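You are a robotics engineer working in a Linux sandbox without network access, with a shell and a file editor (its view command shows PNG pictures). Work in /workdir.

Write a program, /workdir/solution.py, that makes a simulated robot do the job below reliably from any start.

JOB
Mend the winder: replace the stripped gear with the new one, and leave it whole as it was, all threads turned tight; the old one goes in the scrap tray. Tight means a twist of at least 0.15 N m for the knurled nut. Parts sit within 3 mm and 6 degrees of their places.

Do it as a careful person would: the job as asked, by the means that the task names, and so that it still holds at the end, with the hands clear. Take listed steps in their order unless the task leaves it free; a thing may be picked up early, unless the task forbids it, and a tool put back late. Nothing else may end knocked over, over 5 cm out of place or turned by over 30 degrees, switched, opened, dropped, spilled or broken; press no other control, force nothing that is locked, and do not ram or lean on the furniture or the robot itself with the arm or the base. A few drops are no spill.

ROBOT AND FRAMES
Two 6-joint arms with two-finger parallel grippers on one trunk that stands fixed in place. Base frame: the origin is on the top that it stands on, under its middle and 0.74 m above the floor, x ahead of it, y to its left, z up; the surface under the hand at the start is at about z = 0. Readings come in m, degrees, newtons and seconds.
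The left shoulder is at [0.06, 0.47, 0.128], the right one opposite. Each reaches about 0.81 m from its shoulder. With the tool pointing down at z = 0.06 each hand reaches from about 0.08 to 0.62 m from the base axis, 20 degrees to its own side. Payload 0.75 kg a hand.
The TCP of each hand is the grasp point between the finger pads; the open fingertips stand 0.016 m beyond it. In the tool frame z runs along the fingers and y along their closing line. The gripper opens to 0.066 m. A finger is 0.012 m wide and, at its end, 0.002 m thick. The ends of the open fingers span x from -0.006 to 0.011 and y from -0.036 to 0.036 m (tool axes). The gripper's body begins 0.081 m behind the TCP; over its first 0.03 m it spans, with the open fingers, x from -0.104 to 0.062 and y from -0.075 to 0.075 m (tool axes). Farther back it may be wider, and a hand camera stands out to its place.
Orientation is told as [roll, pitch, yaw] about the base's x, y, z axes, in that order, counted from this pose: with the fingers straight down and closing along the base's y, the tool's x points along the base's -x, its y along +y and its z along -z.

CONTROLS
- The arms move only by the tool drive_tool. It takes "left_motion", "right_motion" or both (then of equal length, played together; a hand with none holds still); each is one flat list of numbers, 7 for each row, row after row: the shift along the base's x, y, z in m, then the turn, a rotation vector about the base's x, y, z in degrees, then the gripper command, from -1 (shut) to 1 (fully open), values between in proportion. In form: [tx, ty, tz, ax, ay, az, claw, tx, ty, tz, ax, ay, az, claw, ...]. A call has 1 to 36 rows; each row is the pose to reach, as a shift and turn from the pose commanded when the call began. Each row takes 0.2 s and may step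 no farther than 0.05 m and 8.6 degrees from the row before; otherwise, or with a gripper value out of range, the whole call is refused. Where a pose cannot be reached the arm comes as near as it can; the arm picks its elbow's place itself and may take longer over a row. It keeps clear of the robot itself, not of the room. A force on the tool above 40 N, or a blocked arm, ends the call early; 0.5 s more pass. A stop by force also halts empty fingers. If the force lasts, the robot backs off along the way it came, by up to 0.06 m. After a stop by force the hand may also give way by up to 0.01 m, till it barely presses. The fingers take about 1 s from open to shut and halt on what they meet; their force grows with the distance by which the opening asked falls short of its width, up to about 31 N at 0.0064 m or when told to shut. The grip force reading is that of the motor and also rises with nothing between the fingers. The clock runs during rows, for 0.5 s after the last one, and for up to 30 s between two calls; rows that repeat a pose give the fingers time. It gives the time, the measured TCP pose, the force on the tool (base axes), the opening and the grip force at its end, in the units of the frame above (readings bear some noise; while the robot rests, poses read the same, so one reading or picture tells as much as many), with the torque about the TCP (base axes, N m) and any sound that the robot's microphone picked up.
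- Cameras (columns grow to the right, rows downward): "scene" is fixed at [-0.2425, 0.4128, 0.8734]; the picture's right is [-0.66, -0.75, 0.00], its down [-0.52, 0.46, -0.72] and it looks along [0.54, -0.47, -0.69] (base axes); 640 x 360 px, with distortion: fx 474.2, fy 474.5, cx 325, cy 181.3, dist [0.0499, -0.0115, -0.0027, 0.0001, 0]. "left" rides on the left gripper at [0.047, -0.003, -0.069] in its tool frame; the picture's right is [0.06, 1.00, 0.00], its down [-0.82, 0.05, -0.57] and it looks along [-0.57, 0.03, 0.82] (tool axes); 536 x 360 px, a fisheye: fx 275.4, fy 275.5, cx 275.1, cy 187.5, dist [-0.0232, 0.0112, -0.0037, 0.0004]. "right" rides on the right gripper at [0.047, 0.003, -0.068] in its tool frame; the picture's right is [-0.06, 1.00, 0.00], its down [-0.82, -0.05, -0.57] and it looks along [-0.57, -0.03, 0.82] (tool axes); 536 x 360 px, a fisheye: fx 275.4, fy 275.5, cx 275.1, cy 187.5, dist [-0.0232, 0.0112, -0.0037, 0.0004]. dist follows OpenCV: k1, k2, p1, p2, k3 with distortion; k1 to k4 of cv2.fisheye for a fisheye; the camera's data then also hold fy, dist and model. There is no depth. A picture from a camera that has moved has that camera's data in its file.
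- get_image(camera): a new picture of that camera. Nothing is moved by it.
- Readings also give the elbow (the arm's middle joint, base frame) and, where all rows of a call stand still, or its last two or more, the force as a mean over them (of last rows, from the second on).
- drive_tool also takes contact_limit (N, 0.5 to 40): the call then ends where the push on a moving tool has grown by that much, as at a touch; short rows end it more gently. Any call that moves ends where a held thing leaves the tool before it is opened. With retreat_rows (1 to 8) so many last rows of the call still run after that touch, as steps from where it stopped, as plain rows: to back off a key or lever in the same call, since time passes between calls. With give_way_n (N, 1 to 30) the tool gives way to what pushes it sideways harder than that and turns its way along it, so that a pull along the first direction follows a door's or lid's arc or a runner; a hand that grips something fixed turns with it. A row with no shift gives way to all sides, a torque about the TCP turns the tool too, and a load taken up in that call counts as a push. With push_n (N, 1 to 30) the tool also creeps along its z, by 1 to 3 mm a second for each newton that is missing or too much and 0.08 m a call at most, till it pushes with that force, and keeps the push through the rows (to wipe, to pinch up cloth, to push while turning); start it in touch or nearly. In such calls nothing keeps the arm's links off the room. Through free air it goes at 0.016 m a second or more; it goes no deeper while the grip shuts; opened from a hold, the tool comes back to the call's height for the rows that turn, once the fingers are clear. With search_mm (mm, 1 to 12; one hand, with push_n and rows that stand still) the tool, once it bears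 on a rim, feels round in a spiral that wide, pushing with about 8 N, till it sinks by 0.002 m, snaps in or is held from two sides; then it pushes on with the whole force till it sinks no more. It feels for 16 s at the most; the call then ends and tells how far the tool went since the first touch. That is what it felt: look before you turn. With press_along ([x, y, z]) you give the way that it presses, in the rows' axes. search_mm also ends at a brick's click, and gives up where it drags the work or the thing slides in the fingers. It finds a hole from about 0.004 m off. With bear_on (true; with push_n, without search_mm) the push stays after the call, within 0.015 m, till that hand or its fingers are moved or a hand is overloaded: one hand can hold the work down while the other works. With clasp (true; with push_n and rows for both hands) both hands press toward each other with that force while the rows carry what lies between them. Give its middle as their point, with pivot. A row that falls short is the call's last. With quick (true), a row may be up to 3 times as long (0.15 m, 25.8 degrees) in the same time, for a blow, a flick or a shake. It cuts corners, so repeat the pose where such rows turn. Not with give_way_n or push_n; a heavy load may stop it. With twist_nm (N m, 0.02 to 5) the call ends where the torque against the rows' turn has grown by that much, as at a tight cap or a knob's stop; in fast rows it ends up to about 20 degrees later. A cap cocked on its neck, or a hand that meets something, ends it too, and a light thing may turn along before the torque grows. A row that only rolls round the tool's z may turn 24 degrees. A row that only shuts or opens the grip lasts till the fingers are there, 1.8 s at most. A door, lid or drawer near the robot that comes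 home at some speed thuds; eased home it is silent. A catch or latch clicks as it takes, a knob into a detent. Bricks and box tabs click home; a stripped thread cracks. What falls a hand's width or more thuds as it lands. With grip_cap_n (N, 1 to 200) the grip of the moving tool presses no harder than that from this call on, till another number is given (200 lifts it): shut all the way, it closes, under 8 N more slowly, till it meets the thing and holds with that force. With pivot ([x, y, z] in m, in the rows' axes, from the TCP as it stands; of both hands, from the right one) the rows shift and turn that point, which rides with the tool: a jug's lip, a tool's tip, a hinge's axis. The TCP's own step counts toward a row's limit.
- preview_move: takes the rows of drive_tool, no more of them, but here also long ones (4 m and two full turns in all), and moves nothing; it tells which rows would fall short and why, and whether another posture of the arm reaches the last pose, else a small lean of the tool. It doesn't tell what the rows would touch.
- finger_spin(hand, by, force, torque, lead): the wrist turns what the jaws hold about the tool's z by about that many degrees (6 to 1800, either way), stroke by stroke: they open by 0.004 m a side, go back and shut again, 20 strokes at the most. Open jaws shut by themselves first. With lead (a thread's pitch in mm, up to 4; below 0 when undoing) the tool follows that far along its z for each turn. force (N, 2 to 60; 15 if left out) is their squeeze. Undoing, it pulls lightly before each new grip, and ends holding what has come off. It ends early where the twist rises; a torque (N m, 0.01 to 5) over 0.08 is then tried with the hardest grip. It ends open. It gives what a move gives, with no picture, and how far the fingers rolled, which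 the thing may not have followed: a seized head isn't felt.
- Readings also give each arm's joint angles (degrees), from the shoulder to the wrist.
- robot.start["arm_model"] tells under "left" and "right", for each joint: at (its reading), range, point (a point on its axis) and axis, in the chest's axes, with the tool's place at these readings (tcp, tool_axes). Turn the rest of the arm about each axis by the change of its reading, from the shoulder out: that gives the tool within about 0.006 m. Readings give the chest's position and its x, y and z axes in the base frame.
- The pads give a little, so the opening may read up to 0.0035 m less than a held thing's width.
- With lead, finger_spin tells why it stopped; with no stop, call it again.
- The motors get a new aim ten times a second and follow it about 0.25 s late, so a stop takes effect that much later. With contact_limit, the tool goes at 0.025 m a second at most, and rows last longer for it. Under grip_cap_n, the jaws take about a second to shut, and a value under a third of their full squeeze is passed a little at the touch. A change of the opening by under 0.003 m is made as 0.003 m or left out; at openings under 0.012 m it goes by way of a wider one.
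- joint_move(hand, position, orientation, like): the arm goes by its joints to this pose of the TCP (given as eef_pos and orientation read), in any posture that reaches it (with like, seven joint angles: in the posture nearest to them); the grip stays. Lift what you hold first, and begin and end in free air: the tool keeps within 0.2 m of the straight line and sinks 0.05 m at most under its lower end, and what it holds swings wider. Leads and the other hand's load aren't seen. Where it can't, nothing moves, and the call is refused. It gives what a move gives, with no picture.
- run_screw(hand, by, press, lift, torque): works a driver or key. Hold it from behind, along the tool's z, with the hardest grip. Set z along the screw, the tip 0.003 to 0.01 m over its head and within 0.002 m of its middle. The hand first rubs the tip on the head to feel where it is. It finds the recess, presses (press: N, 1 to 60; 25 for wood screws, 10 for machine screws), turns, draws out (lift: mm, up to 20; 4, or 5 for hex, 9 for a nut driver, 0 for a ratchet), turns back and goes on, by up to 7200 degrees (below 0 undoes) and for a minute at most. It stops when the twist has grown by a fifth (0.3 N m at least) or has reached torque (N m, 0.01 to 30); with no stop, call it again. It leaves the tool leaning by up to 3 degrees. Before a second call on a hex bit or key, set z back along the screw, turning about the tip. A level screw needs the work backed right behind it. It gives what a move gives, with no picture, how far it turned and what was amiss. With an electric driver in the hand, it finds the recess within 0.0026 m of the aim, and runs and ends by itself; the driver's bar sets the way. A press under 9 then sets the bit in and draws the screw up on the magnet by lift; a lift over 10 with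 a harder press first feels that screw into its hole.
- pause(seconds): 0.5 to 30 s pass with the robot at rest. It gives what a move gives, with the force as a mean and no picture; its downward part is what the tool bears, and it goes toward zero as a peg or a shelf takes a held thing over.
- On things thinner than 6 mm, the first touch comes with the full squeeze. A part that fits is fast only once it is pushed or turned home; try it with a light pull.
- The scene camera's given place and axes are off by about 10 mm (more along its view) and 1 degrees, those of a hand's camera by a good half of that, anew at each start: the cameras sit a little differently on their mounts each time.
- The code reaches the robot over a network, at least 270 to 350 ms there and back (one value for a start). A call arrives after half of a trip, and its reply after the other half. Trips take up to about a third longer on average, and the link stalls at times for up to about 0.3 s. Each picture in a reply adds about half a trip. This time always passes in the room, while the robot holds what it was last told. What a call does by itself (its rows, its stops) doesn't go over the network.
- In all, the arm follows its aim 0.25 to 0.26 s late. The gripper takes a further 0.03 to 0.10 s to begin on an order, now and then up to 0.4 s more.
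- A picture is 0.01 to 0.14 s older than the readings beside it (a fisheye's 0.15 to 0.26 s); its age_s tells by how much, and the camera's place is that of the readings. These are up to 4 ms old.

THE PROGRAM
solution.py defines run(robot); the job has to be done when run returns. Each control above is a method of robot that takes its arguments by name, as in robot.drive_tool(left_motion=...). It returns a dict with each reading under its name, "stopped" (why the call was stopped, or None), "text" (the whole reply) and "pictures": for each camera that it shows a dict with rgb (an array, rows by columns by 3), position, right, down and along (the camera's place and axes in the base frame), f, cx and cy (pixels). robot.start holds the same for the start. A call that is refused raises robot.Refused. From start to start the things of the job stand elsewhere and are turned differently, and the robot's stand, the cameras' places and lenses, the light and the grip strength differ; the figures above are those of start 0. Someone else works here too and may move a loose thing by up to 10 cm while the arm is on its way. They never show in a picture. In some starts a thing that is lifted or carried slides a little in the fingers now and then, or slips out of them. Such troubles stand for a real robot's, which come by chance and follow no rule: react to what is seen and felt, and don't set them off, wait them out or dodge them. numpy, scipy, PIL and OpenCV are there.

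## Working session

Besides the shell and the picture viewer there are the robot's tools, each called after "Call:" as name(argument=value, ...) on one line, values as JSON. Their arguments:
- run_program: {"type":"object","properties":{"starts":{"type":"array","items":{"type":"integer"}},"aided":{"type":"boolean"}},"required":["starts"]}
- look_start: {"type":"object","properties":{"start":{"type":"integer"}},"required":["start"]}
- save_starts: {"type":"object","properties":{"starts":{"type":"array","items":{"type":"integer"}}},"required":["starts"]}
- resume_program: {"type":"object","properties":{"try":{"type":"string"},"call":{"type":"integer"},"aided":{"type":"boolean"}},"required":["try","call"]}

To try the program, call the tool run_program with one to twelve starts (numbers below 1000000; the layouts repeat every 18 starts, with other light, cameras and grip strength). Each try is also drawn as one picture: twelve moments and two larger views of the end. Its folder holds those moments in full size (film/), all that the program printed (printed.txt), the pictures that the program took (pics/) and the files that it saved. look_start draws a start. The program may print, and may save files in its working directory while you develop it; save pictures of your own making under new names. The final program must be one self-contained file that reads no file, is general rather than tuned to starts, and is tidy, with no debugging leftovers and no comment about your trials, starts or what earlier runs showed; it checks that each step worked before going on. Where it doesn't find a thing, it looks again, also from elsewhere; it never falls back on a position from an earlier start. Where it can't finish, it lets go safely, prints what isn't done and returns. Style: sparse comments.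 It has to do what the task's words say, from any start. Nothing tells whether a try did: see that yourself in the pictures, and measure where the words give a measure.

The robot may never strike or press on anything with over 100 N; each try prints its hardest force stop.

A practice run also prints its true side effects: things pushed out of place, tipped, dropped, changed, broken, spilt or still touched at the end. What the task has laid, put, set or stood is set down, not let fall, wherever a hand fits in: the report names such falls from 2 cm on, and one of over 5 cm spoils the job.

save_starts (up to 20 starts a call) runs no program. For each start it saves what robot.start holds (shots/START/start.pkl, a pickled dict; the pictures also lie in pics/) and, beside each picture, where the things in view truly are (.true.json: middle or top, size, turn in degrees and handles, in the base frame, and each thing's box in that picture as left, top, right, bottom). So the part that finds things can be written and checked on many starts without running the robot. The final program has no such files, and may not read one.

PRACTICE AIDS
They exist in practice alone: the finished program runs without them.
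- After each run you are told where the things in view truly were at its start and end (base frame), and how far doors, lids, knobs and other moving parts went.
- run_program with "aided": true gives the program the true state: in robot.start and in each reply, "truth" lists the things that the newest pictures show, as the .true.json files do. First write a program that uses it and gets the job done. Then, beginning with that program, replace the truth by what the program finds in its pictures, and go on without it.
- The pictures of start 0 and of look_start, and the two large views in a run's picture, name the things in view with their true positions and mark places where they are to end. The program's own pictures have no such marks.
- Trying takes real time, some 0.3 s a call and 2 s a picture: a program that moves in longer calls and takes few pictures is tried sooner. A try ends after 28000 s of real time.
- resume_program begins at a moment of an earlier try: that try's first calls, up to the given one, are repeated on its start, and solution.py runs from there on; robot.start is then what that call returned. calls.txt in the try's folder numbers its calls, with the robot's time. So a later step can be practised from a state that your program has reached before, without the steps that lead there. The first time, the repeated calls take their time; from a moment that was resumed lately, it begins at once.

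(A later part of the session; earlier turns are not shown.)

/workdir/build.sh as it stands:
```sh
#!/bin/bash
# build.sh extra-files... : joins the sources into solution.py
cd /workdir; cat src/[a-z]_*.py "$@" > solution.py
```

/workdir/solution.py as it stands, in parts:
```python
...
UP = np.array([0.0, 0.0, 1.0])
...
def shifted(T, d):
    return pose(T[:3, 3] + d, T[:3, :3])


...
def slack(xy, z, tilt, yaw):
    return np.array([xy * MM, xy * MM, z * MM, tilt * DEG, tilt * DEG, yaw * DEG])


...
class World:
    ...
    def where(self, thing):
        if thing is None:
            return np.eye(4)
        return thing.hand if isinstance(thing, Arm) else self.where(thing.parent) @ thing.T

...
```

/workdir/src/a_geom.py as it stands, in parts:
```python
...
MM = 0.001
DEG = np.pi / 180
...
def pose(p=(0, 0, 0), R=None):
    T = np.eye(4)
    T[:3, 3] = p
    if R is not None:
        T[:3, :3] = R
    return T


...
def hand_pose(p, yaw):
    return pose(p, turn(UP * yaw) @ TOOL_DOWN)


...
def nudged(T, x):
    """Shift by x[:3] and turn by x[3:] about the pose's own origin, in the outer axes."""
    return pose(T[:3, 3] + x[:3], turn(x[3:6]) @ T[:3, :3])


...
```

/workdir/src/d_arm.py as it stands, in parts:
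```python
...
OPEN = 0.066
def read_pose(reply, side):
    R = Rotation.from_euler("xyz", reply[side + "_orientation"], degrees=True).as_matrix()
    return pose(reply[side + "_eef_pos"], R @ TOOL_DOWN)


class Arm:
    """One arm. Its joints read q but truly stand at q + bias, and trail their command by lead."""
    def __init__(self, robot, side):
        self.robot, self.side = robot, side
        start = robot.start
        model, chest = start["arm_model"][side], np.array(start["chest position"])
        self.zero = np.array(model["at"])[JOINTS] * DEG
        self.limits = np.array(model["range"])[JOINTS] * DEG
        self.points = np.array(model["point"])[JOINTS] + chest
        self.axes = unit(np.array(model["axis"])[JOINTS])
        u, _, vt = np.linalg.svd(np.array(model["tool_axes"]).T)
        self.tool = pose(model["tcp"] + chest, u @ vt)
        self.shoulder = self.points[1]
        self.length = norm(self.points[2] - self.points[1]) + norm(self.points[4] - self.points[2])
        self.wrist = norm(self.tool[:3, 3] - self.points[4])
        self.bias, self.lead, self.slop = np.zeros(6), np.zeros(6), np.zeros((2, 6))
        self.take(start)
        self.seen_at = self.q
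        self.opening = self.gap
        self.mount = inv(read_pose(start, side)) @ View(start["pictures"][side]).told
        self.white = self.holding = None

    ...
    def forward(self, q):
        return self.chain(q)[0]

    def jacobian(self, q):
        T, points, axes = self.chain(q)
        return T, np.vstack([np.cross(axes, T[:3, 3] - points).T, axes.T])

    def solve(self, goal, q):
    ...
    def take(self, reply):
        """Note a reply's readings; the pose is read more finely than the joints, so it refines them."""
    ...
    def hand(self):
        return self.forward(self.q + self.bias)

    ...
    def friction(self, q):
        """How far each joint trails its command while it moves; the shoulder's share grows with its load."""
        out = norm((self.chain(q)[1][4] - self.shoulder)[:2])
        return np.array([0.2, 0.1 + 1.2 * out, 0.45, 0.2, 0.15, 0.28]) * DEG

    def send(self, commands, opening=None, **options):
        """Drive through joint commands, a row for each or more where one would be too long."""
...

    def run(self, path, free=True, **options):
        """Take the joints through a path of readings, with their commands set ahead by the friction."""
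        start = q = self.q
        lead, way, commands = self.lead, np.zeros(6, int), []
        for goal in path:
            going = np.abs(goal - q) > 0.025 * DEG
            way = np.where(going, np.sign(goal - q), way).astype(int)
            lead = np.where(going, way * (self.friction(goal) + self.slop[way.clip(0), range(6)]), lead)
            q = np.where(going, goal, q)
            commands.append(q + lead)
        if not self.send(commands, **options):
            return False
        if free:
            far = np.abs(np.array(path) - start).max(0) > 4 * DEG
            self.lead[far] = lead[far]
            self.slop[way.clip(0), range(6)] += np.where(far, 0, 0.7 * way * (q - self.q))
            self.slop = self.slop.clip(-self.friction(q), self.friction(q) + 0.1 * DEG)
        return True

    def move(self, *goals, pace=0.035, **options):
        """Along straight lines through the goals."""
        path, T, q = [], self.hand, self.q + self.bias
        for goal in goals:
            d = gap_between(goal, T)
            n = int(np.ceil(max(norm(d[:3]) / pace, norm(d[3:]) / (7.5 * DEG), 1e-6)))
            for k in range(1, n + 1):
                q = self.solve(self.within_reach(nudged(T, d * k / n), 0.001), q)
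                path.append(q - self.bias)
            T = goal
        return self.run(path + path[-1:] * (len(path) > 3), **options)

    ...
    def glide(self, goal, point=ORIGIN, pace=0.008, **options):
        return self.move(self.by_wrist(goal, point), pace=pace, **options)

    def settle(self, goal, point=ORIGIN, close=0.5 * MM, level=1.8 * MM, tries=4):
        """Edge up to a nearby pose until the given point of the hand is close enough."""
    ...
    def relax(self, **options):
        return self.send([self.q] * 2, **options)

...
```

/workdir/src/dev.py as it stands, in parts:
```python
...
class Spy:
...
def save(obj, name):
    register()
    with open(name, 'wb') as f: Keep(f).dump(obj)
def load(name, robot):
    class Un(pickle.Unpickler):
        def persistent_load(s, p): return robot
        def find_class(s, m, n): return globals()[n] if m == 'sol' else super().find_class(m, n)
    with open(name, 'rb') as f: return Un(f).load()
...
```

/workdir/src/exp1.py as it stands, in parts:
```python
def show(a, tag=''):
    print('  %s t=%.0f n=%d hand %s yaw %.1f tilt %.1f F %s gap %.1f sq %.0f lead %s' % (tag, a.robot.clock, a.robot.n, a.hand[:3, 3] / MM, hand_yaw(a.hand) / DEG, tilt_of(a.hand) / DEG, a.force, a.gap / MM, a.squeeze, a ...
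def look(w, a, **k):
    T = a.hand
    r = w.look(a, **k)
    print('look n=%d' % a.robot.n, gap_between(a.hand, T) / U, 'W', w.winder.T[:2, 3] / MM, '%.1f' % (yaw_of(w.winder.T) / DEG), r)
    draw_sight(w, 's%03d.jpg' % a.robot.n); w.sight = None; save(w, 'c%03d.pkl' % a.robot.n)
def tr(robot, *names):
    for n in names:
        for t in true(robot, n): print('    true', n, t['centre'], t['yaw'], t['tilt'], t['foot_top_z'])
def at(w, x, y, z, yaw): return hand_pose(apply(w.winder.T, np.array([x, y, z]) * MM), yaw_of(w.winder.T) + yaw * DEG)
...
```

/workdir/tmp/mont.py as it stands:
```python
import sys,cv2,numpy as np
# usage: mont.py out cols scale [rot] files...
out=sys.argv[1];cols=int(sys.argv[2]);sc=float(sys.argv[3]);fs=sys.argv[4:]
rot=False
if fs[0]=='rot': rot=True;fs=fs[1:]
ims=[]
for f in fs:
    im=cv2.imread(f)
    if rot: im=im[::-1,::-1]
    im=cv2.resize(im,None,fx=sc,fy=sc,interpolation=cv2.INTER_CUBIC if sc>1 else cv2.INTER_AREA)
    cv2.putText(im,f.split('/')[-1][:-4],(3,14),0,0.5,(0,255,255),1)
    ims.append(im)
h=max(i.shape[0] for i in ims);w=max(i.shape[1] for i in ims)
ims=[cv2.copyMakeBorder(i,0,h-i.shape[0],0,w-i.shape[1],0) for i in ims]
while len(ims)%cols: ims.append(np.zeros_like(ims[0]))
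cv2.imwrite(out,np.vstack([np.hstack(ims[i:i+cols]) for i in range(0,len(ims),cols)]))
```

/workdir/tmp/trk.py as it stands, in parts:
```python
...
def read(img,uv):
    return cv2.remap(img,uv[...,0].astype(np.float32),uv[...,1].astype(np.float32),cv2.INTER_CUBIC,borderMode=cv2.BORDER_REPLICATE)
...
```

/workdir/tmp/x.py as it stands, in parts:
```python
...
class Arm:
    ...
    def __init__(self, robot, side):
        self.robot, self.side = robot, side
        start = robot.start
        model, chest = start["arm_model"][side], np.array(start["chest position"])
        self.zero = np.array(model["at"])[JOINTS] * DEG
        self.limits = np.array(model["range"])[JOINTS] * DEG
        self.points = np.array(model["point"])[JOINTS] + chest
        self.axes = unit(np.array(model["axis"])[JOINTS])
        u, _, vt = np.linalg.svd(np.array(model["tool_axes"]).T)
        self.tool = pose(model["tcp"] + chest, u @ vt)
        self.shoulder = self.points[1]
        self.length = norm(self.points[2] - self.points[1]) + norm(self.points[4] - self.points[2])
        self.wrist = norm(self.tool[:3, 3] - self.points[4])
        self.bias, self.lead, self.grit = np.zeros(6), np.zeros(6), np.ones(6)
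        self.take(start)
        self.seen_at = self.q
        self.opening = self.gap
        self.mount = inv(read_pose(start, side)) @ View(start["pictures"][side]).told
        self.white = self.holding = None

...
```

View /workdir/runs/009_start10/film.png

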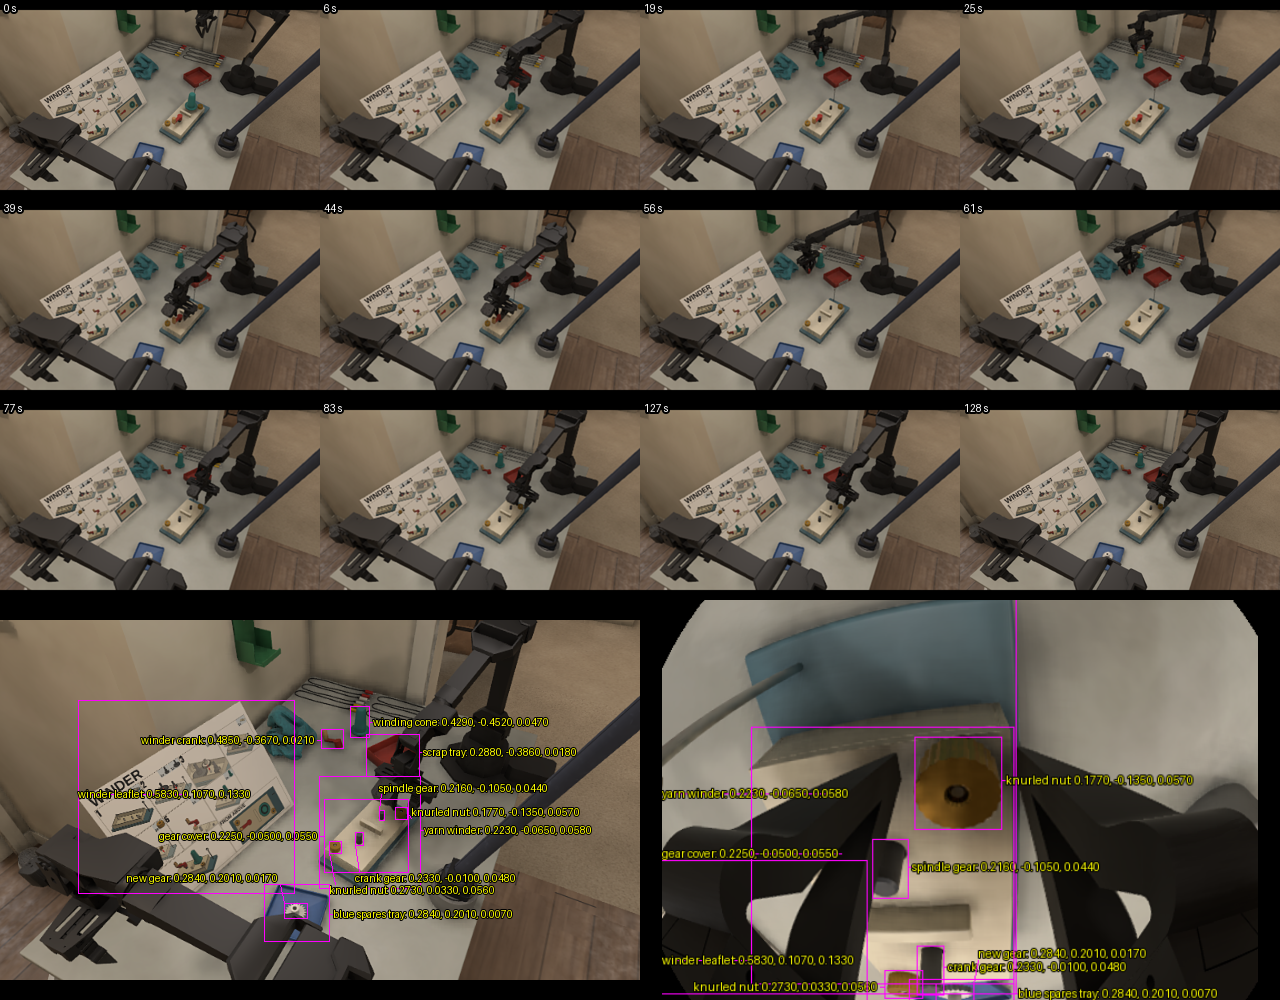

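```bash
cd /workdir && cat > tmp/lib.py <<'E'
import glob,pickle,sys,types,numpy as np
src=''.join(open(f).read() for f in sorted(glob.glob('/workdir/src/[a-z]_*.py')))+open('/workdir/src/dev.py').read()
m=types.ModuleType('sol');sys.modules['sol']=m
exec(compile(src,'/workdir/tmp/all.py','exec'),m.__dict__)
open('/workdir/tmp/all.py','w').write(src)
globals().update({k:v for k,v in m.__dict__.items() if not k.startswith('__')})
class Fake:
    def __init__(s,n): s.start=pickle.load(open(f'/workdir/shots/{n}/start.pkl','rb')); s.Refused=RuntimeError
E
cat > tmp/fr5.py <<'E'
from lib import *
rb=Fake(10);a=Arm(rb,'right')
def series(path):
    log=pickle.load(open(path,'rb'))
    C=hand_pose(read_pose(rb.start,'right')[:3,3],0);out=[];seg=0
    for e in log:
        n,name,k,r=e
        if name=='get_image' or 'right_eef_pos' not in r: continue
        if name=='drive_tool' and 'right_motion' in k:
            row=np.array(k['right_motion'][-7:]); C=nudged(C,np.r_[row[:3],row[3:6]*DEG])
        if r['stopped'] or 'push_n' in k or name=='finger_spin': seg+=1
        a.take(r);T,J=a.jacobian(a.q)
        tau=-J.T@np.r_[a.force,a.torque]
        out.append((n,seg,C.copy(),a.q.copy(),tau))
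    return out
for p in ('runs/008_start10/log.pkl','runs/009_start10/log.pkl'):
    S=[s for s in series(p) if s[1]==0]
    def leads(x): return np.array([a.solve(pose(C[:3,3]+x[:3],C[:3,:3]),q)-q for n,_,C,q,t in S])/DEG
    tau=np.array([s[4] for s in S])
    def res(x): return (leads(x[:3]*MM)-tau*x[3:9]).ravel()
    f=least_squares(res,np.r_[0,0,0,np.ones(6)*.5],loss='soft_l1',f_scale=.1)
    print(f.x, res(f.x).reshape(-1,6).std(0))
    L=leads(f.x[:3]*MM)
    for s,l,t in zip(S,L,tau): print(s[0],l,t*f.x[3:9],t)
E
cd /workdir && PYTHONPATH=$PYTHONPATH:tmp python3 tmp/fr5.py
```

```text
[0.91 1.5  2.47 0.04 0.22 0.09 0.8  0.57 5.23] [0.28 0.47 0.48 0.16 0.23 0.25]
1 [-0.04 -0.47 -0.21  0.15 -0.38 -0.28] [ 0.02  0.01  0.03  0.13  0.1  -0.11] [ 0.53  0.06  0.29  0.17  0.18 -0.02]
4 [ 0.23 -1.19 -0.29  0.04 -0.4  -0.4 ] [ 0.    0.06  0.09  0.04  0.32 -0.21] [ 0.11  0.3   0.99  0.05  0.56 -0.04]
6 [ 0.04 -0.09 -0.31  0.12 -0.09 -0.  ] [-0.01  0.09  0.04 -0.14  0.03  0.  ] [-0.33  0.44  0.43 -0.17  0.05  0.  ]
8 [ 0.   -0.02 -0.13  0.18 -0.22 -0.39] [0.   0.02 0.03 0.01 0.07 0.01] [0.03 0.11 0.32 0.01 0.12 0.  ]
9 [ 0.05 -0.15 -0.18  0.33 -0.16  0.03] [-0.01  0.09  0.05 -0.03  0.1   0.16] [-0.15  0.43  0.53 -0.03  0.17  0.03]
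10 [ 0.02 -1.42 -0.96  0.16 -0.17 -0.52] [-0.   -0.13 -0.04 -0.03  0.01 -0.06] [-0.03 -0.62 -0.45 -0.04  0.01 -0.01]
11 [-0.03 -1.15 -0.03 -0.07 -0.34 -0.26] [ 0.01  0.07  0.09  0.04  0.28 -0.26] [ 0.18  0.33  1.    0.05  0.5  -0.05]
13 [-0.33  0.06 -0.27 -0.07 -0.08  0.29] [0.01 0.11 0.04 0.07 0.02 0.  ] [0.23 0.5  0.47 0.09 0.03 0.  ]
14 [ 0.19 -0.14 -1.07 -0.06 -0.38  0.21] [-0.02 -0.12 -0.1  -0.17 -0.27  0.15] [-0.42 -0.57 -1.1  -0.21 -0.48  0.03]
15 [ 0.03 -1.12 -0.24  0.28 -0.17 -0.4 ] [ 0.    0.05  0.06  0.03  0.23 -0.  ] [ 0.07  0.22  0.74  0.04  0.41 -0.  ]
16 [-0.48  0.06 -0.34  0.16 -0.33 -0.09] [ 0.    0.03 -0.   -0.   -0.04 -0.01] [ 0.02  0.14 -0.01 -0.01 -0.06 -0.  ]
17 [-0.42  0.03 -0.37  0.17 -0.28 -0.12] [0.   0.34 0.14 0.1  0.19 0.17] [0.1  1.56 1.64 0.12 0.33 0.03]
19 [ 0.   -1.21 -1.11  0.17 -0.37 -0.49] [-0.01 -0.11 -0.04 -0.1  -0.04 -0.06] [-0.22 -0.5  -0.48 -0.12 -0.07 -0.01]
20 [ 0.09 -1.02 -1.23  0.17 -0.2  -0.34] [ 0.01 -0.06 -0.01  0.1   0.04 -0.1 ] [ 0.25 -0.26 -0.07  0.13  0.07 -0.02]
21 [ 0.19 -0.93 -1.37  0.05  0.13  0.38] [ 0.01 -0.13 -0.04  0.04  0.01 -0.01] [ 0.17 -0.59 -0.41  0.05  0.02 -0.  ]
22 [ 0.25 -1.19 -1.23  0.08 -0.21  0.09] [ 0.   -0.2  -0.07  0.02 -0.04  0.2 ] [ 0.06 -0.91 -0.76  0.02 -0.06  0.04]
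23 [ 0.01 -1.3  -0.96  0.4  -0.32 -0.69] [ 0.01 -0.11 -0.05  0.08 -0.07 -0.21] [ 0.24 -0.52 -0.57  0.1  -0.12 -0.04]
24 [-0.35 -1.25 -1.1   0.   -0.12 -0.42] [ 0.01 -0.12 -0.05  0.02 -0.07 -0.27] [ 0.2  -0.57 -0.59  0.02 -0.12 -0.05]
26 [ 0.16 -1.15 -1.21 -0.1   0.09  0.06] [ 0.   -0.17 -0.06 -0.   -0.02  0.14] [ 0.09 -0.78 -0.64 -0.   -0.04  0.03]
28 [ 0.28 -0.4   0.1   0.2  -0.24  0.05] [0.01 0.04 0.02 0.04 0.02 0.  ] [0.18 0.18 0.23 0.06 0.04 0.  ]
30 [ 0.54 -0.28 -0.03 -0.09 -0.32 -0.02] [ 0.    0.02  0.01  0.03  0.01 -0.2 ] [ 0.11  0.11  0.14  0.03  0.02 -0.04]
31 [-0.09  0.2   0.24 -0.18 -0.83  0.17] [-0.02  1.02  0.24 -0.15 -0.2   0.02] [-0.46  4.73  2.73 -0.19 -0.35  0.  ]
32 [-0.4   1.55  0.22 -0.28 -0.87  0.31] [-0.01  2.    0.38 -0.03 -0.73 -0.2 ] [-0.28  9.29  4.38 -0.03 -1.29 -0.04]
33 [-0.66  3.35  0.72 -0.44 -0.75  0.25] [-0.04  3.15  0.66 -0.25 -0.68  0.06] [-0.91 14.6   7.57 -0.31 -1.19  0.01]
34 [-0.14 -0.27 -0.16  0.11 -0.34  0.18] [0.01 0.09 0.05 0.08 0.11 0.16] [0.25 0.43 0.56 0.1  0.2  0.03]
35 [ 0.52 -1.19 -1.1   0.28 -0.21  0.04] [-0.01 -0.09 -0.03 -0.05 -0.01 -0.  ] [-0.17 -0.43 -0.34 -0.07 -0.01 -0.  ]
37 [ 0.22  0.1  -0.29 -0.1  -0.3   0.02] [-0.01  0.11  0.02 -0.14 -0.06 -0.21] [-0.3   0.49  0.25 -0.18 -0.1  -0.04]
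39 [ 0.08 -0.38  0.56 -0.1  -0.73 -0.1 ] [-0.01  0.11  0.06 -0.03  0.15 -0.09] [-0.13  0.49  0.75 -0.04  0.26 -0.02]
[ 1.    1.33  2.49 -0.08 -0.1  -0.24  0.07 -0.08 13.03] [0.12 0.42 0.58 0.1  0.24 0.31]
1 [-0.07 -0.48 -0.21  0.08 -0.33 -0.44] [-0.04 -0.   -0.07  0.01 -0.02 -0.26] [ 0.51  0.05  0.31  0.16  0.19 -0.02]
4 [ 0.26 -0.95 -0.63 -0.08  0.02 -0.54] [-0.01 -0.03 -0.24  0.   -0.05 -0.53] [ 0.15  0.31  1.01  0.05  0.58 -0.04]
6 [ 0.03 -0.13 -0.28  0.15 -0.06 -0.26] [ 0.02 -0.04 -0.11 -0.01 -0.    0.01] [-0.3   0.44  0.44 -0.15  0.06  0.  ]
8 [-0.03 -0.07 -0.14  0.21 -0.16 -0.61] [-0.01 -0.01 -0.07  0.   -0.01  0.28] [0.06 0.07 0.27 0.04 0.11 0.02]
9 [-0.02 -0.16 -0.23  0.02 -0.09 -0.23] [-0.02 -0.18 -0.36  0.01 -0.01  0.  ] [0.21 1.79 1.51 0.07 0.11 0.  ]
11 [-0.05 -1.1  -1.31  0.03 -0.03 -0.02] [-0.04  0.06  0.12  0.02 -0.   -0.  ] [ 0.51 -0.63 -0.49  0.28  0.01 -0.  ]
12 [ 0.24 -0.52  0.64 -0.03 -0.71  0.16] [-0.01 -0.03 -0.02  0.    0.01 -0.  ] [ 0.07  0.25  0.06  0.03 -0.07 -0.  ]
```

```bash
cd /workdir && ls runs/009_start10/pics | grep png | tr '\n' ' '; python3 tmp/mont.py tmp/a.png 2 0.72 runs/009_start10/s046.jpg runs/009_start10/s048.jpg runs/009_start10/s050.jpg runs/009_start10/s036.jpg runs/009_start10/s060.jpg runs/009_start10/s062.jpg
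```

```text
000_left.png 000_right.png 000_scene.png 002_right.png 003_right.png 006_right.png 008_right.png 012_right.png 016_right.png 022_right.png 024_right.png 027_right.png 029_right.png 039_right.png 043_right.png 046_right.png 049_right.png 056_right.png 059_right.png 061_right.png 064_right.png 066_right.png 073_right.png 076_right.png 079_right.png 
```

View /workdir/tmp/a.png

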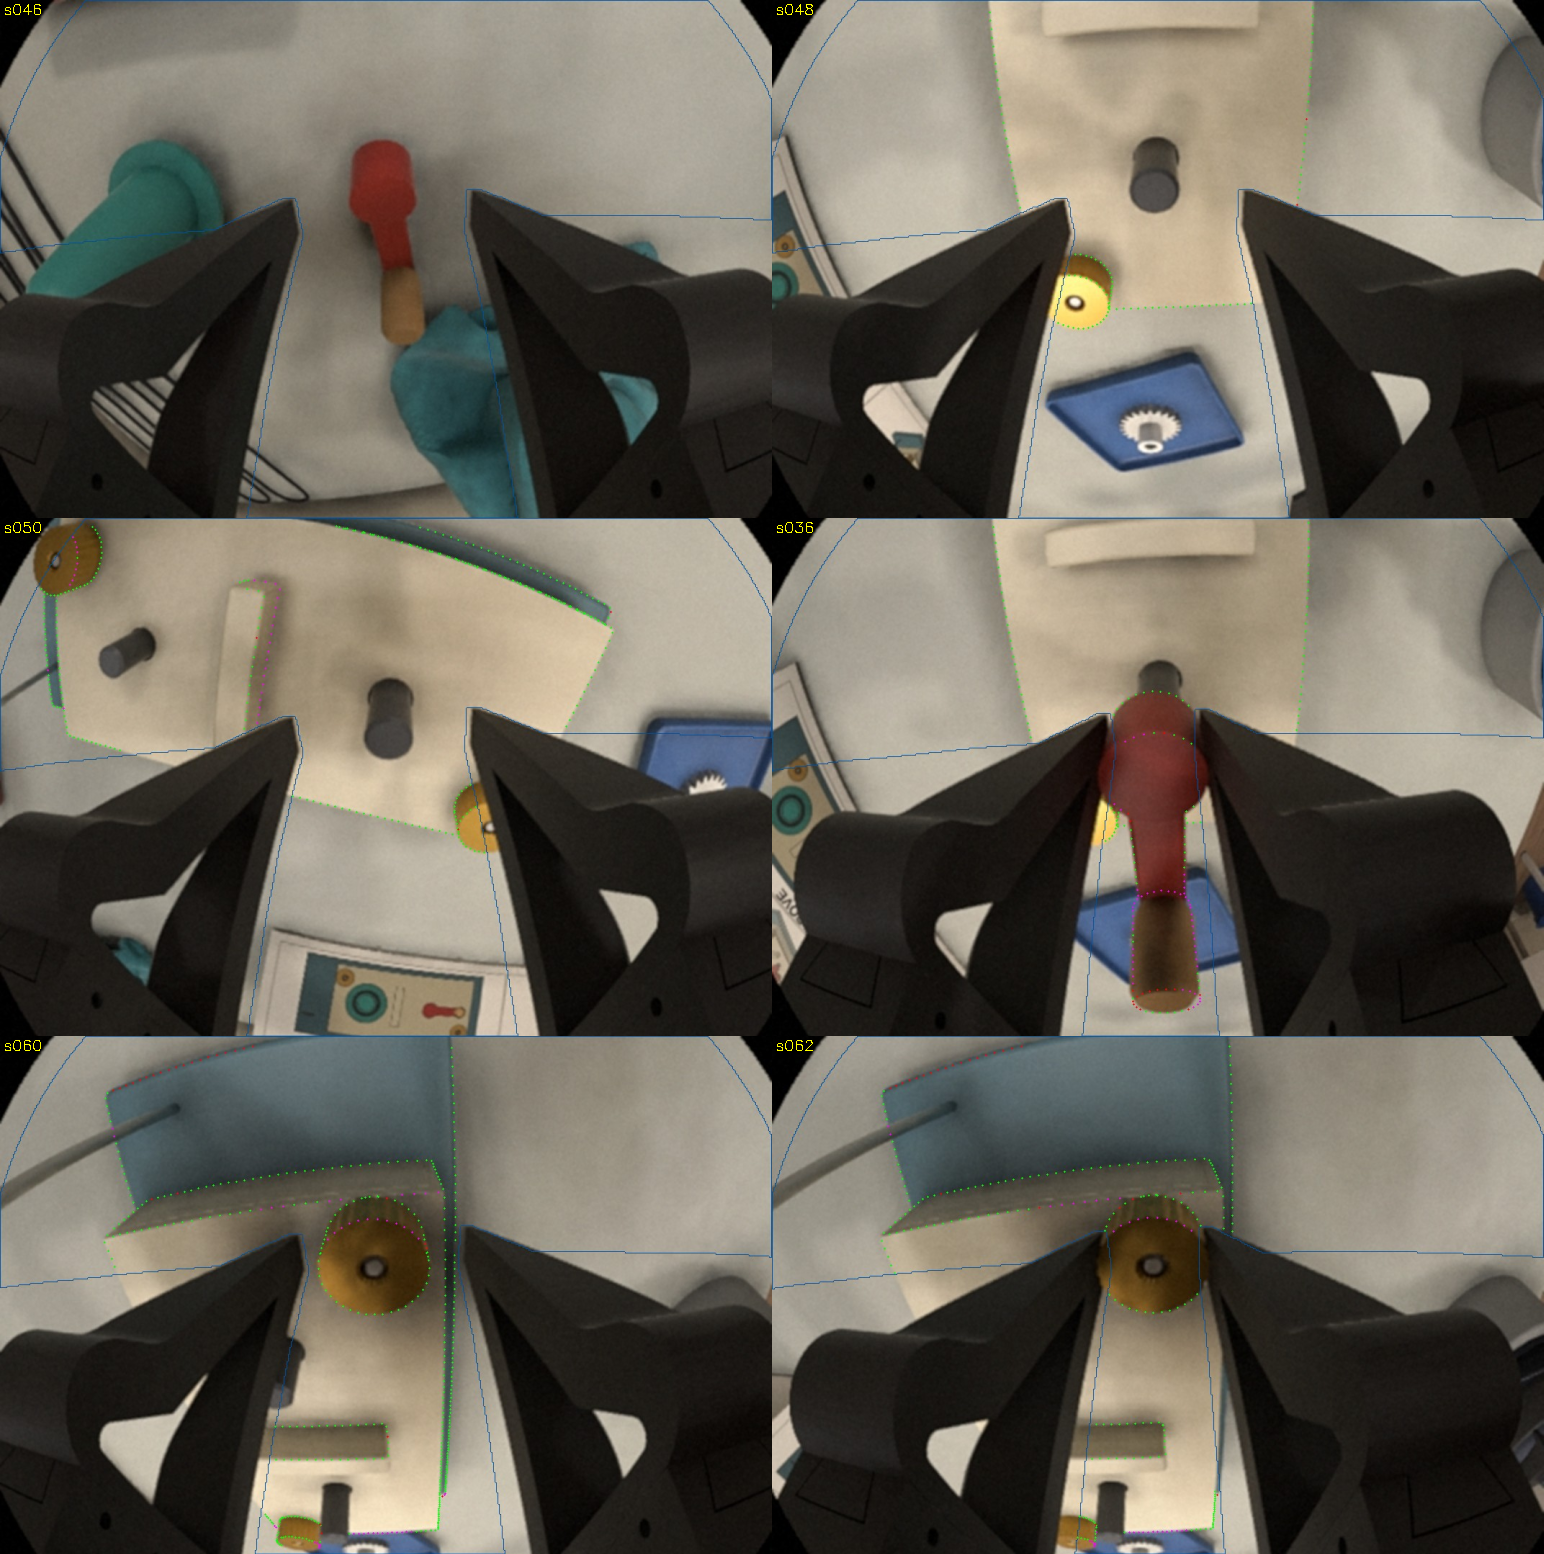

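```bash
cd /workdir && ls -l --time-style=full-iso runs/009_start10/*.jpg runs/009_start10/film.png runs/009_start10/solution.py | awk '{print $7,$9}' | cut -c1-8,19- | tr '\n' ' '; cat runs/009_start10/calls.txt | tail -5
python3 - <<'E'
s=open('src/d_arm.py').read()
s=s.replace("self.bias, self.lead, self.slop = np.zeros(6), np.zeros(6), np.zeros((2, 6))","self.bias, self.lead, self.grit = np.zeros(6), np.zeros(6), np.ones(6)")
s=s.replace("return np.array([0.2, 0.1 + 1.2 * out, 0.45, 0.2, 0.15, 0.28]) * DEG","return self.grit * np.array([0.17, 0.1 + 1.1 * out, 0.45, 0.13, 0.12, 0.28]) * DEG")
a=s.index('    def run(self'); b=s.index('    def move(self')
s=s[:a]+'''    def run(self, path, free=True, **options):
        """Take the joints through a path of readings, with their commands set ahead by the friction."""
        start = q = self.q
        before = lead = self.lead
        commands = []
        for goal in path:
            going = np.abs(goal - q) > 0.025 * DEG
            lead = np.where(going, np.sign(goal - q) * self.friction(goal), lead)
            q = np.where(going, goal, q)
            commands.append(q + lead)
        if not self.send(commands, **options):
            return False
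        if free:
            band, moved = self.friction(self.q), self.q - start
            short = np.abs(np.array(path) - start).max() < 3 * DEG
            if short:
                self.grit *= np.exp((0.25 * (lead - before) * (q - self.q) / (2 * band) ** 2).clip(-0.2, 0.2))
                self.grit = self.grit.clip(0.4, 2.5)
                band = self.friction(self.q)
            trailing = np.where(np.abs(moved) > 0.06 * DEG, np.sign(moved) * band, self.lead.clip(-band, band))
            self.lead = np.where(~short & (np.abs(np.array(path) - start).max(0) > DEG), lead, trailing)
        return True

'''+s[b:]
s+='''
    def roll(self, *steps, **options):
        """Roll the wrist about its own axis; each step is a reading for that joint and an opening to take first."""
        axis, now, rows = self.forward(self.q + self.lead)[:3, 2], self.q[5], []
        for goal, opening in steps:
            claw = 2 * opening / OPEN - 1
            n = int(np.ceil(abs(goal - now) / (23 * DEG)))
            angles = np.r_[[now] * (opening != self.opening), np.linspace(now, goal, n + 1)[1:], [goal] * (n > 0)]
            rows += [round(float(v), 4) for a in angles for v in (0, 0, 0, *axis * (a - self.q[5]) / DEG, claw)]
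            now, self.opening = goal, opening
        self.take(self.robot.drive_tool(**{self.side + "_motion": rows}, **options))
        return not self.reply["stopped"]
'''
open('src/d_arm.py','w').write(s)
E
cat >> src/exp1.py <<'E'
def revive(robot, path, side='right'):
    w = load(path, robot)
    for a in w.arms:
        if not hasattr(a, 'grit'): a.grit = np.ones(6)
    return w
E
cat > src/run1.py <<'E'
def run(robot):
    robot = Spy(robot); robot.n = 64; w = revive(robot, '../009_start10/c064.pkl'); a = w.right; P = w.parts
    nut = P['cone nut']; nut.slack = slack(0, 2, 0, 0)
    try:
        a.opening = 0.04
        a.glide(at(w, 77, -33, 68, 180)); settle(a, at(w, 77, -33, 68, 180)); look(w, a); settle(a, at(w, 77, -33, 68, 180))
        print(a.q / DEG)
        a.roll((160 * DEG, 0.036)); show(a, 'wound'); print(a.q / DEG); look(w, a)
        for k in range(12):
            a.roll((-160 * DEG, 0)); show(a, 'stroke'); print(a.q / DEG, a.torque)
            z = a.hand[2, 3]; q = a.q + a.lead
            a.glide(shifted(a.hand, UP * 4 * MM), free=False); show(a, 'pull %.1f' % ((a.hand[2, 3] - z) / MM))
            if k % 2 == 0: look(w, a); tr(robot, 'knurled nut', 'yarn winder')
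            if a.hand[2, 3] - z > 2.8 * MM: break
            a.relax()
            a.roll((160 * DEG, 0.036)); show(a, 'back')
        look(w, a); tr(robot, 'knurled nut', 'yarn winder')
        a.glide(shifted(a.hand, UP * 20 * MM), free=False); show(a); look(w, a); tr(robot, 'knurled nut', 'yarn winder')
        save(w, 'end.pkl')
    finally:
        save(robot.log, 'log.pkl')
E
./build.sh src/dev.py src/exp1.py src/run1.py; python3 -c "import runpy;runpy.run_path('solution.py')"
```

```text
00:00:00 runs/009_start10/film.png 00:57:09 runs/009_start10/s003.jpg 00:57:14 runs/009_start10/s005.jpg 00:57:18 runs/009_start10/s007.jpg 00:57:29 runs/009_start10/s010.jpg 00:57:50 runs/009_start10/s013.jpg 00:58:02 runs/009_start10/s018.jpg 00:58:08 runs/009_start10/s020.jpg 00:58:15 runs/009_start10/s022.jpg 00:58:20 runs/009_start10/s024.jpg 00:58:39 runs/009_start10/s032.jpg 00:59:00 runs/009_start10/s036.jpg 00:59:06 runs/009_start10/s038.jpg 00:59:18 runs/009_start10/s040.jpg 00:59:34 runs/009_start10/s046.jpg 00:59:44 runs/009_start10/s048.jpg 00:59:52 runs/009_start10/s050.jpg 01:00:00 runs/009_start10/s052.jpg 01:00:08 runs/009_start10/s054.jpg 01:00:46 runs/009_start10/s060.jpg 01:00:55 runs/009_start10/s062.jpg 01:03:36 runs/009_start10/s064.jpg 00:56:57 runs/009_start10/solution.py 60 86.3 s get_image
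61 88.1 s drive_tool
62 88.4 s get_image
63 127.0 s finger_spin
64 127.3 s get_image
```

Call:
resume_program(try="009_start10", call=64, aided=true)

```text
start 10: the program ran to its end; ended at 205 s after 40 calls; force stops 0; side effects: winder nut1 is still touched; picture: runs/010_start10/film.png
truly, at the start (base frame, m): yarn winder middle [0.223, -0.065, 0.058], turned -100.0 degrees; crank gear middle [0.232, -0.01, 0.048], turned -100.0 degrees; new gear middle [0.284, 0.201, 0.017], turned -78.0 degrees; gear cover middle [0.225, -0.05, 0.055], turned -100.0 degrees; knurled nut middle [0.273, 0.033, 0.056], turned -100.0 degrees; knurled nut middle [0.177, -0.135, 0.056], turned -100.0 degrees; winder crank middle [0.236, 0.012, 0.089], turned -100.0 degrees; winding cone middle [0.216, -0.105, 0.103], turned -100.0 degrees; scrap tray inside top [0.288, -0.386, 0.004], turned -117.0 degrees; scrap tray middle [0.288, -0.386, 0.018], turned -117.0 degrees; yellow plug middle [0.222, -0.553, 0.006], turned -130.0 degrees; yellow plug lead middle [0.354, -0.567, 0.002]; yellow plug middle [0.222, -0.581, 0.006], turned 109.0 degrees; white plug middle [0.222, -0.601, 0.006], turned 129.0 degrees; white plug lead middle [0.354, -0.615, 0.002]; white plug middle [0.222, -0.629, 0.006], turned 104.0 degrees
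truly, at the end (base frame, m): yarn winder middle [0.223, -0.065, 0.058], turned -100.0 degrees; crank gear middle [0.233, -0.01, 0.048], turned -100.0 degrees; spindle gear middle [0.216, -0.105, 0.044], turned -100.0 degrees; new gear middle [0.284, 0.201, 0.017], turned -78.0 degrees; gear cover middle [0.225, -0.05, 0.055], turned -100.0 degrees; knurled nut middle [0.273, 0.033, 0.056], turned -100.0 degrees; knurled nut middle [0.176, -0.137, 0.085], turned 61.0 degrees; winder crank middle [0.485, -0.367, 0.021], turned 166.0 degrees; winding cone middle [0.429, -0.452, 0.047], turned 149.0 degrees; scrap tray middle [0.288, -0.386, 0.018], turned -117.0 degrees; blue spares tray middle [0.284, 0.201, 0.007], turned -78.0 degrees; winder leaflet middle [0.583, 0.107, 0.133], turned -100.0 degrees
3.3    69.19] yaw -131.7 tilt 5.6 F [0.6 1.1 2.5] gap 24.1 sq 33 lead [ 0.05  0.42 -0.58 -0.11  0.85  0.48]
[  73.66   10.52  108.72   -3.12   62.99 -157.87] [-0.04  0.01 -0.06]
  pull 0.1 t=180 n=92 hand [ 176.78 -133.38   69.26] yaw -131.6 tilt 5.4 F [ 1.4  4.8 -7.8] gap 24.1 sq 33 lead [ 0.14 -0.78 -0.94 -0.26  1.04  0.72]
  back t=186 n=94 hand [ 176.72 -132.94   67.78] yaw -89.2 tilt 5.5 F [ 0.4  3.3 -1. ] gap 36.0 sq 0 lead [ 0.15  0.41 -0.54 -0.26  0.76  0.76]
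  stroke t=190 n=95 hand [ 177.63 -132.9    69.5 ] yaw -132.7 tilt 5.7 F [0.4 3.  0.7] gap 24.1 sq 33 lead [ 0.15  0.41 -0.54 -0.26  0.76  0.76]
[  73.45   10.68  108.43   -2.94   63.24 -157.14] [-0.01 -0.02 -0.07]
  pull 0.1 t=192 n=96 hand [ 177.69 -132.94   69.62] yaw -132.2 tilt 5.6 F [  1.9   4.3 -11. ] gap 24.1 sq 33 lead [ 0.28 -0.8  -0.91 -0.49  1.01  1.48]
look n=97 [-0.17 -0.05 -0.08 -0.04  0.01  0.02] W [222.6  -65.54] -100.4 {'winder': (22, 24), 'cover': (55, 57), 'cone nut': (22, 31)}
    true knurled nut [0.273, 0.033, 0.056] -100.0 0 [0.049, 0.063]
    true knurled nut [0.177, -0.135, 0.062] 94.0 0 [0.055, 0.069]
    true yarn winder [0.223, -0.065, 0.058] -100.0 0 [0.0, 0.117]
  back t=198 n=99 hand [ 176.09 -133.07   68.34] yaw -89.6 tilt 6.2 F [ 0.8  2.1 -0.7] gap 36.0 sq 0 lead [ 0.1   0.27 -0.37 -0.18  0.53  1.17]
  stroke t=202 n=100 hand [ 177.96 -132.99   71.17] yaw -132.3 tilt 6.2 F [-0.6  1.2  0.5] gap 24.1 sq 33 lead [ 0.1   0.27 -0.37 -0.18  0.53  1.17]
[  73.24   10.82  107.89   -2.67   64.1  -157.82] [ 0.02  0.   -0.01]
  pull 3.8 t=203 n=101 hand [ 178.16 -132.92   74.97] yaw -132.3 tilt 5.7 F [ 0.6  1.7 -1.1] gap 24.1 sq 32 lead [ 0.1  -0.26 -0.85 -0.13  0.79  1.16]
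look n=102 [-0.11 -0.04  0.19 -0.02 -0.03 -0.03] W [222.63 -65.53] -100.4 {'winder': (23, 24), 'cover': (58, 58), 'cone nut': (22, 35)}
    true knurled nut [0.273, 0.033, 0.056] -100.0 0 [0.049, 0.063]
    true knurled nut [0.178, -0.134, 0.067] 59.0 14 [0.057, 0.077]
    true yarn winder [0.223, -0.065, 0.058] -100.0 0 [0.0, 0.117]
   t=205 n=103 hand [ 176.13 -135.66   93.06] yaw -130.7 tilt 5.5 F [-0.3 -0.1 -1.8] gap 24.1 sq 33 lead [ 0.07 -0.02 -1.58 -0.37  0.98  1.36]
look n=104 [ 0.24  0.21 -0.1   0.04 -0.   -0.04] W [222.6 -65.6] -100.4 {'winder': (31, 39), 'cover': (61, 61), 'cone nut': (2, 49)}
    true knurled nut [0.273, 0.033, 0.056] -100.0 0 [0.049, 0.063]
    true knurled nut [0.176, -0.137, 0.085] 61.0 14 [0.075, 0.095]
    true yarn winder [0.223, -0.065, 0.058] -100.0 0 [0.0, 0.117]
```

```bash
cd /workdir; cut -c1-200 runs/010_start10/printed.txt | head -48; python3 tmp/mont.py tmp/a.png 3 0.5 runs/010_start10/s0[6-9]*.jpg runs/010_start10/s1*.jpg
```

```text
    miss [ 0.83  0.3   1.49 -0.19 -0.09  0.41] lead [ 0.17  0.49 -0.47 -0.14  0.15 -0.3 ]
    miss [ 0.35 -1.27  1.12 -0.16 -0.04 -0.42] lead [ 0.13  0.49 -0.47 -0.14  0.18 -0.3 ]
    miss [-1.22 -0.76  0.8   0.11  0.28 -0.06] lead [ 0.17  0.49 -0.47 -0.14  0.18  0.3 ]
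    miss [-0.16 -0.36  0.73  0.21 -0.03  0.14] lead [ 0.17  0.49 -0.47  0.14  0.18 -0.32]
look n=69 [0.1  0.09 0.11 0.01 0.03 0.07] W [222.65 -65.45] -100.4 {'winder': (135, 161), 'cover': (136, 158), 'cone nut': (44, 65), 'crank nut': (35, 36)}
    miss [-0.2  -0.54  0.62  0.2  -0.05  0.13] lead [ 0.17  0.49 -0.47  0.14  0.18 -0.32]
    miss [-0.21 -0.84  0.54  0.18 -0.05  0.12] lead [ 0.16  0.46 -0.41  0.14  0.18 -0.32]
    miss [ 0.39  0.74  0.35  0.64 -0.23 -0.02] lead [ 0.16  0.48 -0.39 -0.15  0.18 -0.32]
    miss [-1.03 -0.08  0.43  0.44  0.19 -0.  ] lead [ 0.15  0.45 -0.37 -0.15 -0.17  0.3 ]
    miss [ 0.34 -0.74  0.12  0.31 -0.02 -0.  ] lead [ 0.17  0.48 -0.35  0.15  0.18 -0.32]
[ 73.21   7.49 113.08  -1.97  56.81 -10.33]
  wound t=140 n=75 hand [ 174.11 -135.07   68.13] yaw -90.1 tilt 3.7 F [ 0.2 -0.2  0.3] gap 35.7 sq 0 lead [ 0.17  0.43 -0.32  0.19  0.18 -0.37]
[ 73.34   9.19 110.72  -1.85  60.34 159.6 ]
look n=76 [-0.13  0.69 -0.16  0.09  0.12  0.  ] W [222.66 -65.46] -100.4 {'winder': (44, 44), 'cover': (39, 40), 'cone nut': (42, 57)}
  stroke t=146 n=77 hand [ 176.11 -134.34   68.99] yaw -131.6 tilt 4.6 F [-0.7 -2.7  6.7] gap 24.1 sq 33 lead [ 0.17  0.43 -0.32  0.19  0.18 -0.37]
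[  73.49    9.77  109.71   -2.79   61.7  -158.31] [-0.08  0.12 -0.03]
  pull -0.0 t=147 n=78 hand [ 176.12 -134.34   68.96] yaw -131.6 tilt 4.5 F [ 1.4  3.4 -9.7] gap 24.1 sq 33 lead [ 0.15 -0.81 -0.92  0.22  1.04 -0.33]
look n=79 [ 0.21  0.14  0.16  0.03 -0.04  0.06] W [222.62 -65.48] -100.4 {'winder': (26, 28), 'cover': (56, 56), 'cone nut': (25, 34)}
    true knurled nut [0.273, 0.033, 0.056] -100.0 0 [0.049, 0.063]
    true knurled nut [0.177, -0.135, 0.058] -145.0 0 [0.051, 0.065]
    true yarn winder [0.223, -0.065, 0.058] -100.0 0 [0.0, 0.117]
  back t=153 n=81 hand [ 178.06 -133.16   67.23] yaw -90.0 tilt 4.2 F [ 0.8  2.8 -0.8] gap 36.0 sq 0 lead [ 0.01  0.32 -0.42 -0.02  0.6   0.03]
  stroke t=157 n=82 hand [ 177.26 -133.02   69.53] yaw -131.9 tilt 4.5 F [-0.2  4.1  2.2] gap 24.1 sq 33 lead [ 0.01  0.32 -0.42 -0.02  0.6   0.03]
[  73.47    9.96  109.37   -2.93   61.83 -157.95] [-0.03  0.05 -0.05]
  pull 0.1 t=158 n=83 hand [ 177.33 -133.08   69.66] yaw -131.4 tilt 4.4 F [ 1.3  4.1 -8.1] gap 24.1 sq 33 lead [ 0.12 -0.82 -0.88 -0.22  0.95  0.74]
  back t=164 n=85 hand [ 177.6  -133.47   67.35] yaw -90.2 tilt 4.8 F [ 0.   2.1 -1. ] gap 36.0 sq 0 lead [ 0.1   0.32 -0.42 -0.19  0.61  0.69]
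  stroke t=168 n=86 hand [ 177.14 -133.2    68.91] yaw -131.4 tilt 4.9 F [1.1 1.2 0. ] gap 24.1 sq 33 lead [ 0.1   0.32 -0.42 -0.19  0.61  0.69]
[  73.48   10.18  109.21   -2.93   62.09 -158.45] [-0.02 -0.02 -0.03]
  pull 0.1 t=169 n=87 hand [ 177.22 -133.28   69.02] yaw -131.4 tilt 4.9 F [  2.1   5.3 -11.7] gap 24.1 sq 33 lead [ 0.19 -0.87 -0.82 -0.33  0.86  0.86]
look n=88 [ 0.18  0.22  0.03  0.04 -0.01  0.01] W [222.6 -65.5] -100.4 {'winder': (24, 25), 'cover': (56, 56), 'cone nut': (23, 33)}
    true knurled nut [0.273, 0.033, 0.056] -100.0 0 [0.049, 0.063]
    true knurled nut [0.177, -0.135, 0.06] 155.0 0 [0.053, 0.067]
    true yarn winder [0.223, -0.065, 0.058] -100.0 0 [0.0, 0.117]
  back t=175 n=90 hand [ 177.34 -133.5    67.46] yaw -89.8 tilt 5.2 F [ 1.4  3.2 -0.5] gap 36.0 sq 0 lead [ 0.05  0.42 -0.58 -0.11  0.85  0.48]
  stroke t=180 n=91 hand [ 176.7  -133.3    69.19] yaw -131.7 tilt 5.6 F [0.6 1.1 2.5] gap 24.1 sq 33 lead [ 0.05  0.42 -0.58 -0.11  0.85  0.48]
[  73.66   10.52  108.72   -3.12   62.99 -157.87] [-0.04  0.01 -0.06]
  pull 0.1 t=180 n=92 hand [ 176.78 -133.38   69.26] yaw -131.6 tilt 5.4 F [ 1.4  4.8 -7.8] gap 24.1 sq 33 lead [ 0.14 -0.78 -0.94 -0.26  1.04  0.72]
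  back t=186 n=94 hand [ 176.72 -132.94   67.78] yaw -89.2 tilt 5.5 F [ 0.4  3.3 -1. ] gap 36.0 sq 0 lead [ 0.15  0.41 -0.54 -0.26  0.76  0.76]
  stroke t=190 n=95 hand [ 177.63 -132.9    69.5 ] yaw -132.7 tilt 5.7 F [0.4 3.  0.7] gap 24.1 sq 33 lead [ 0.15  0.41 -0.54 -0.26  0.76  0.76]
[  73.45   10.68  108.43   -2.94   63.24 -157.14] [-0.01 -0.02 -0.07]
  pull 0.1 t=192 n=96 hand [ 177.69 -132.94   69.62] yaw -132.2 tilt 5.6 F [  1.9   4.3 -11. ] gap 24.1 sq 33 lead [ 0.28 -0.8  -0.91 -0.49  1.01  1.48]
look n=97 [-0.17 -0.05 -0.08 -0.04  0.01  0.02] W [222.6  -65.54] -100.4 {'winder': (22, 24), 'cover': (55, 57), 'cone nut': (22, 31)}
    true knurled nut [0.273, 0.033, 0.056] -100.0 0 [0.049, 0.063]
    true knurled nut [0.177, -0.135, 0.062] 94.0 0 [0.055, 0.069]
    true yarn winder [0.223, -0.065, 0.058] -100.0 0 [0.0, 0.117]
  back t=198 n=99 hand [ 176.09 -133.07   68.34] yaw -89.6 tilt 6.2 F [ 0.8  2.1 -0.7] gap 36.0 sq 0 lead [ 0.1   0.27 -0.37 -0.18  0.53  1.17]
  stroke t=202 n=100 hand [ 177.96 -132.99   71.17] yaw -132.3 tilt 6.2 F [-0.6  1.2  0.5] gap 24.1 sq 33 lead [ 0.1   0.27 -0.37 -0.18  0.53  1.17]
[  73.24   10.82  107.89   -2.67   64.1  -157.82] [ 0.02  0.   -0.01]
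```

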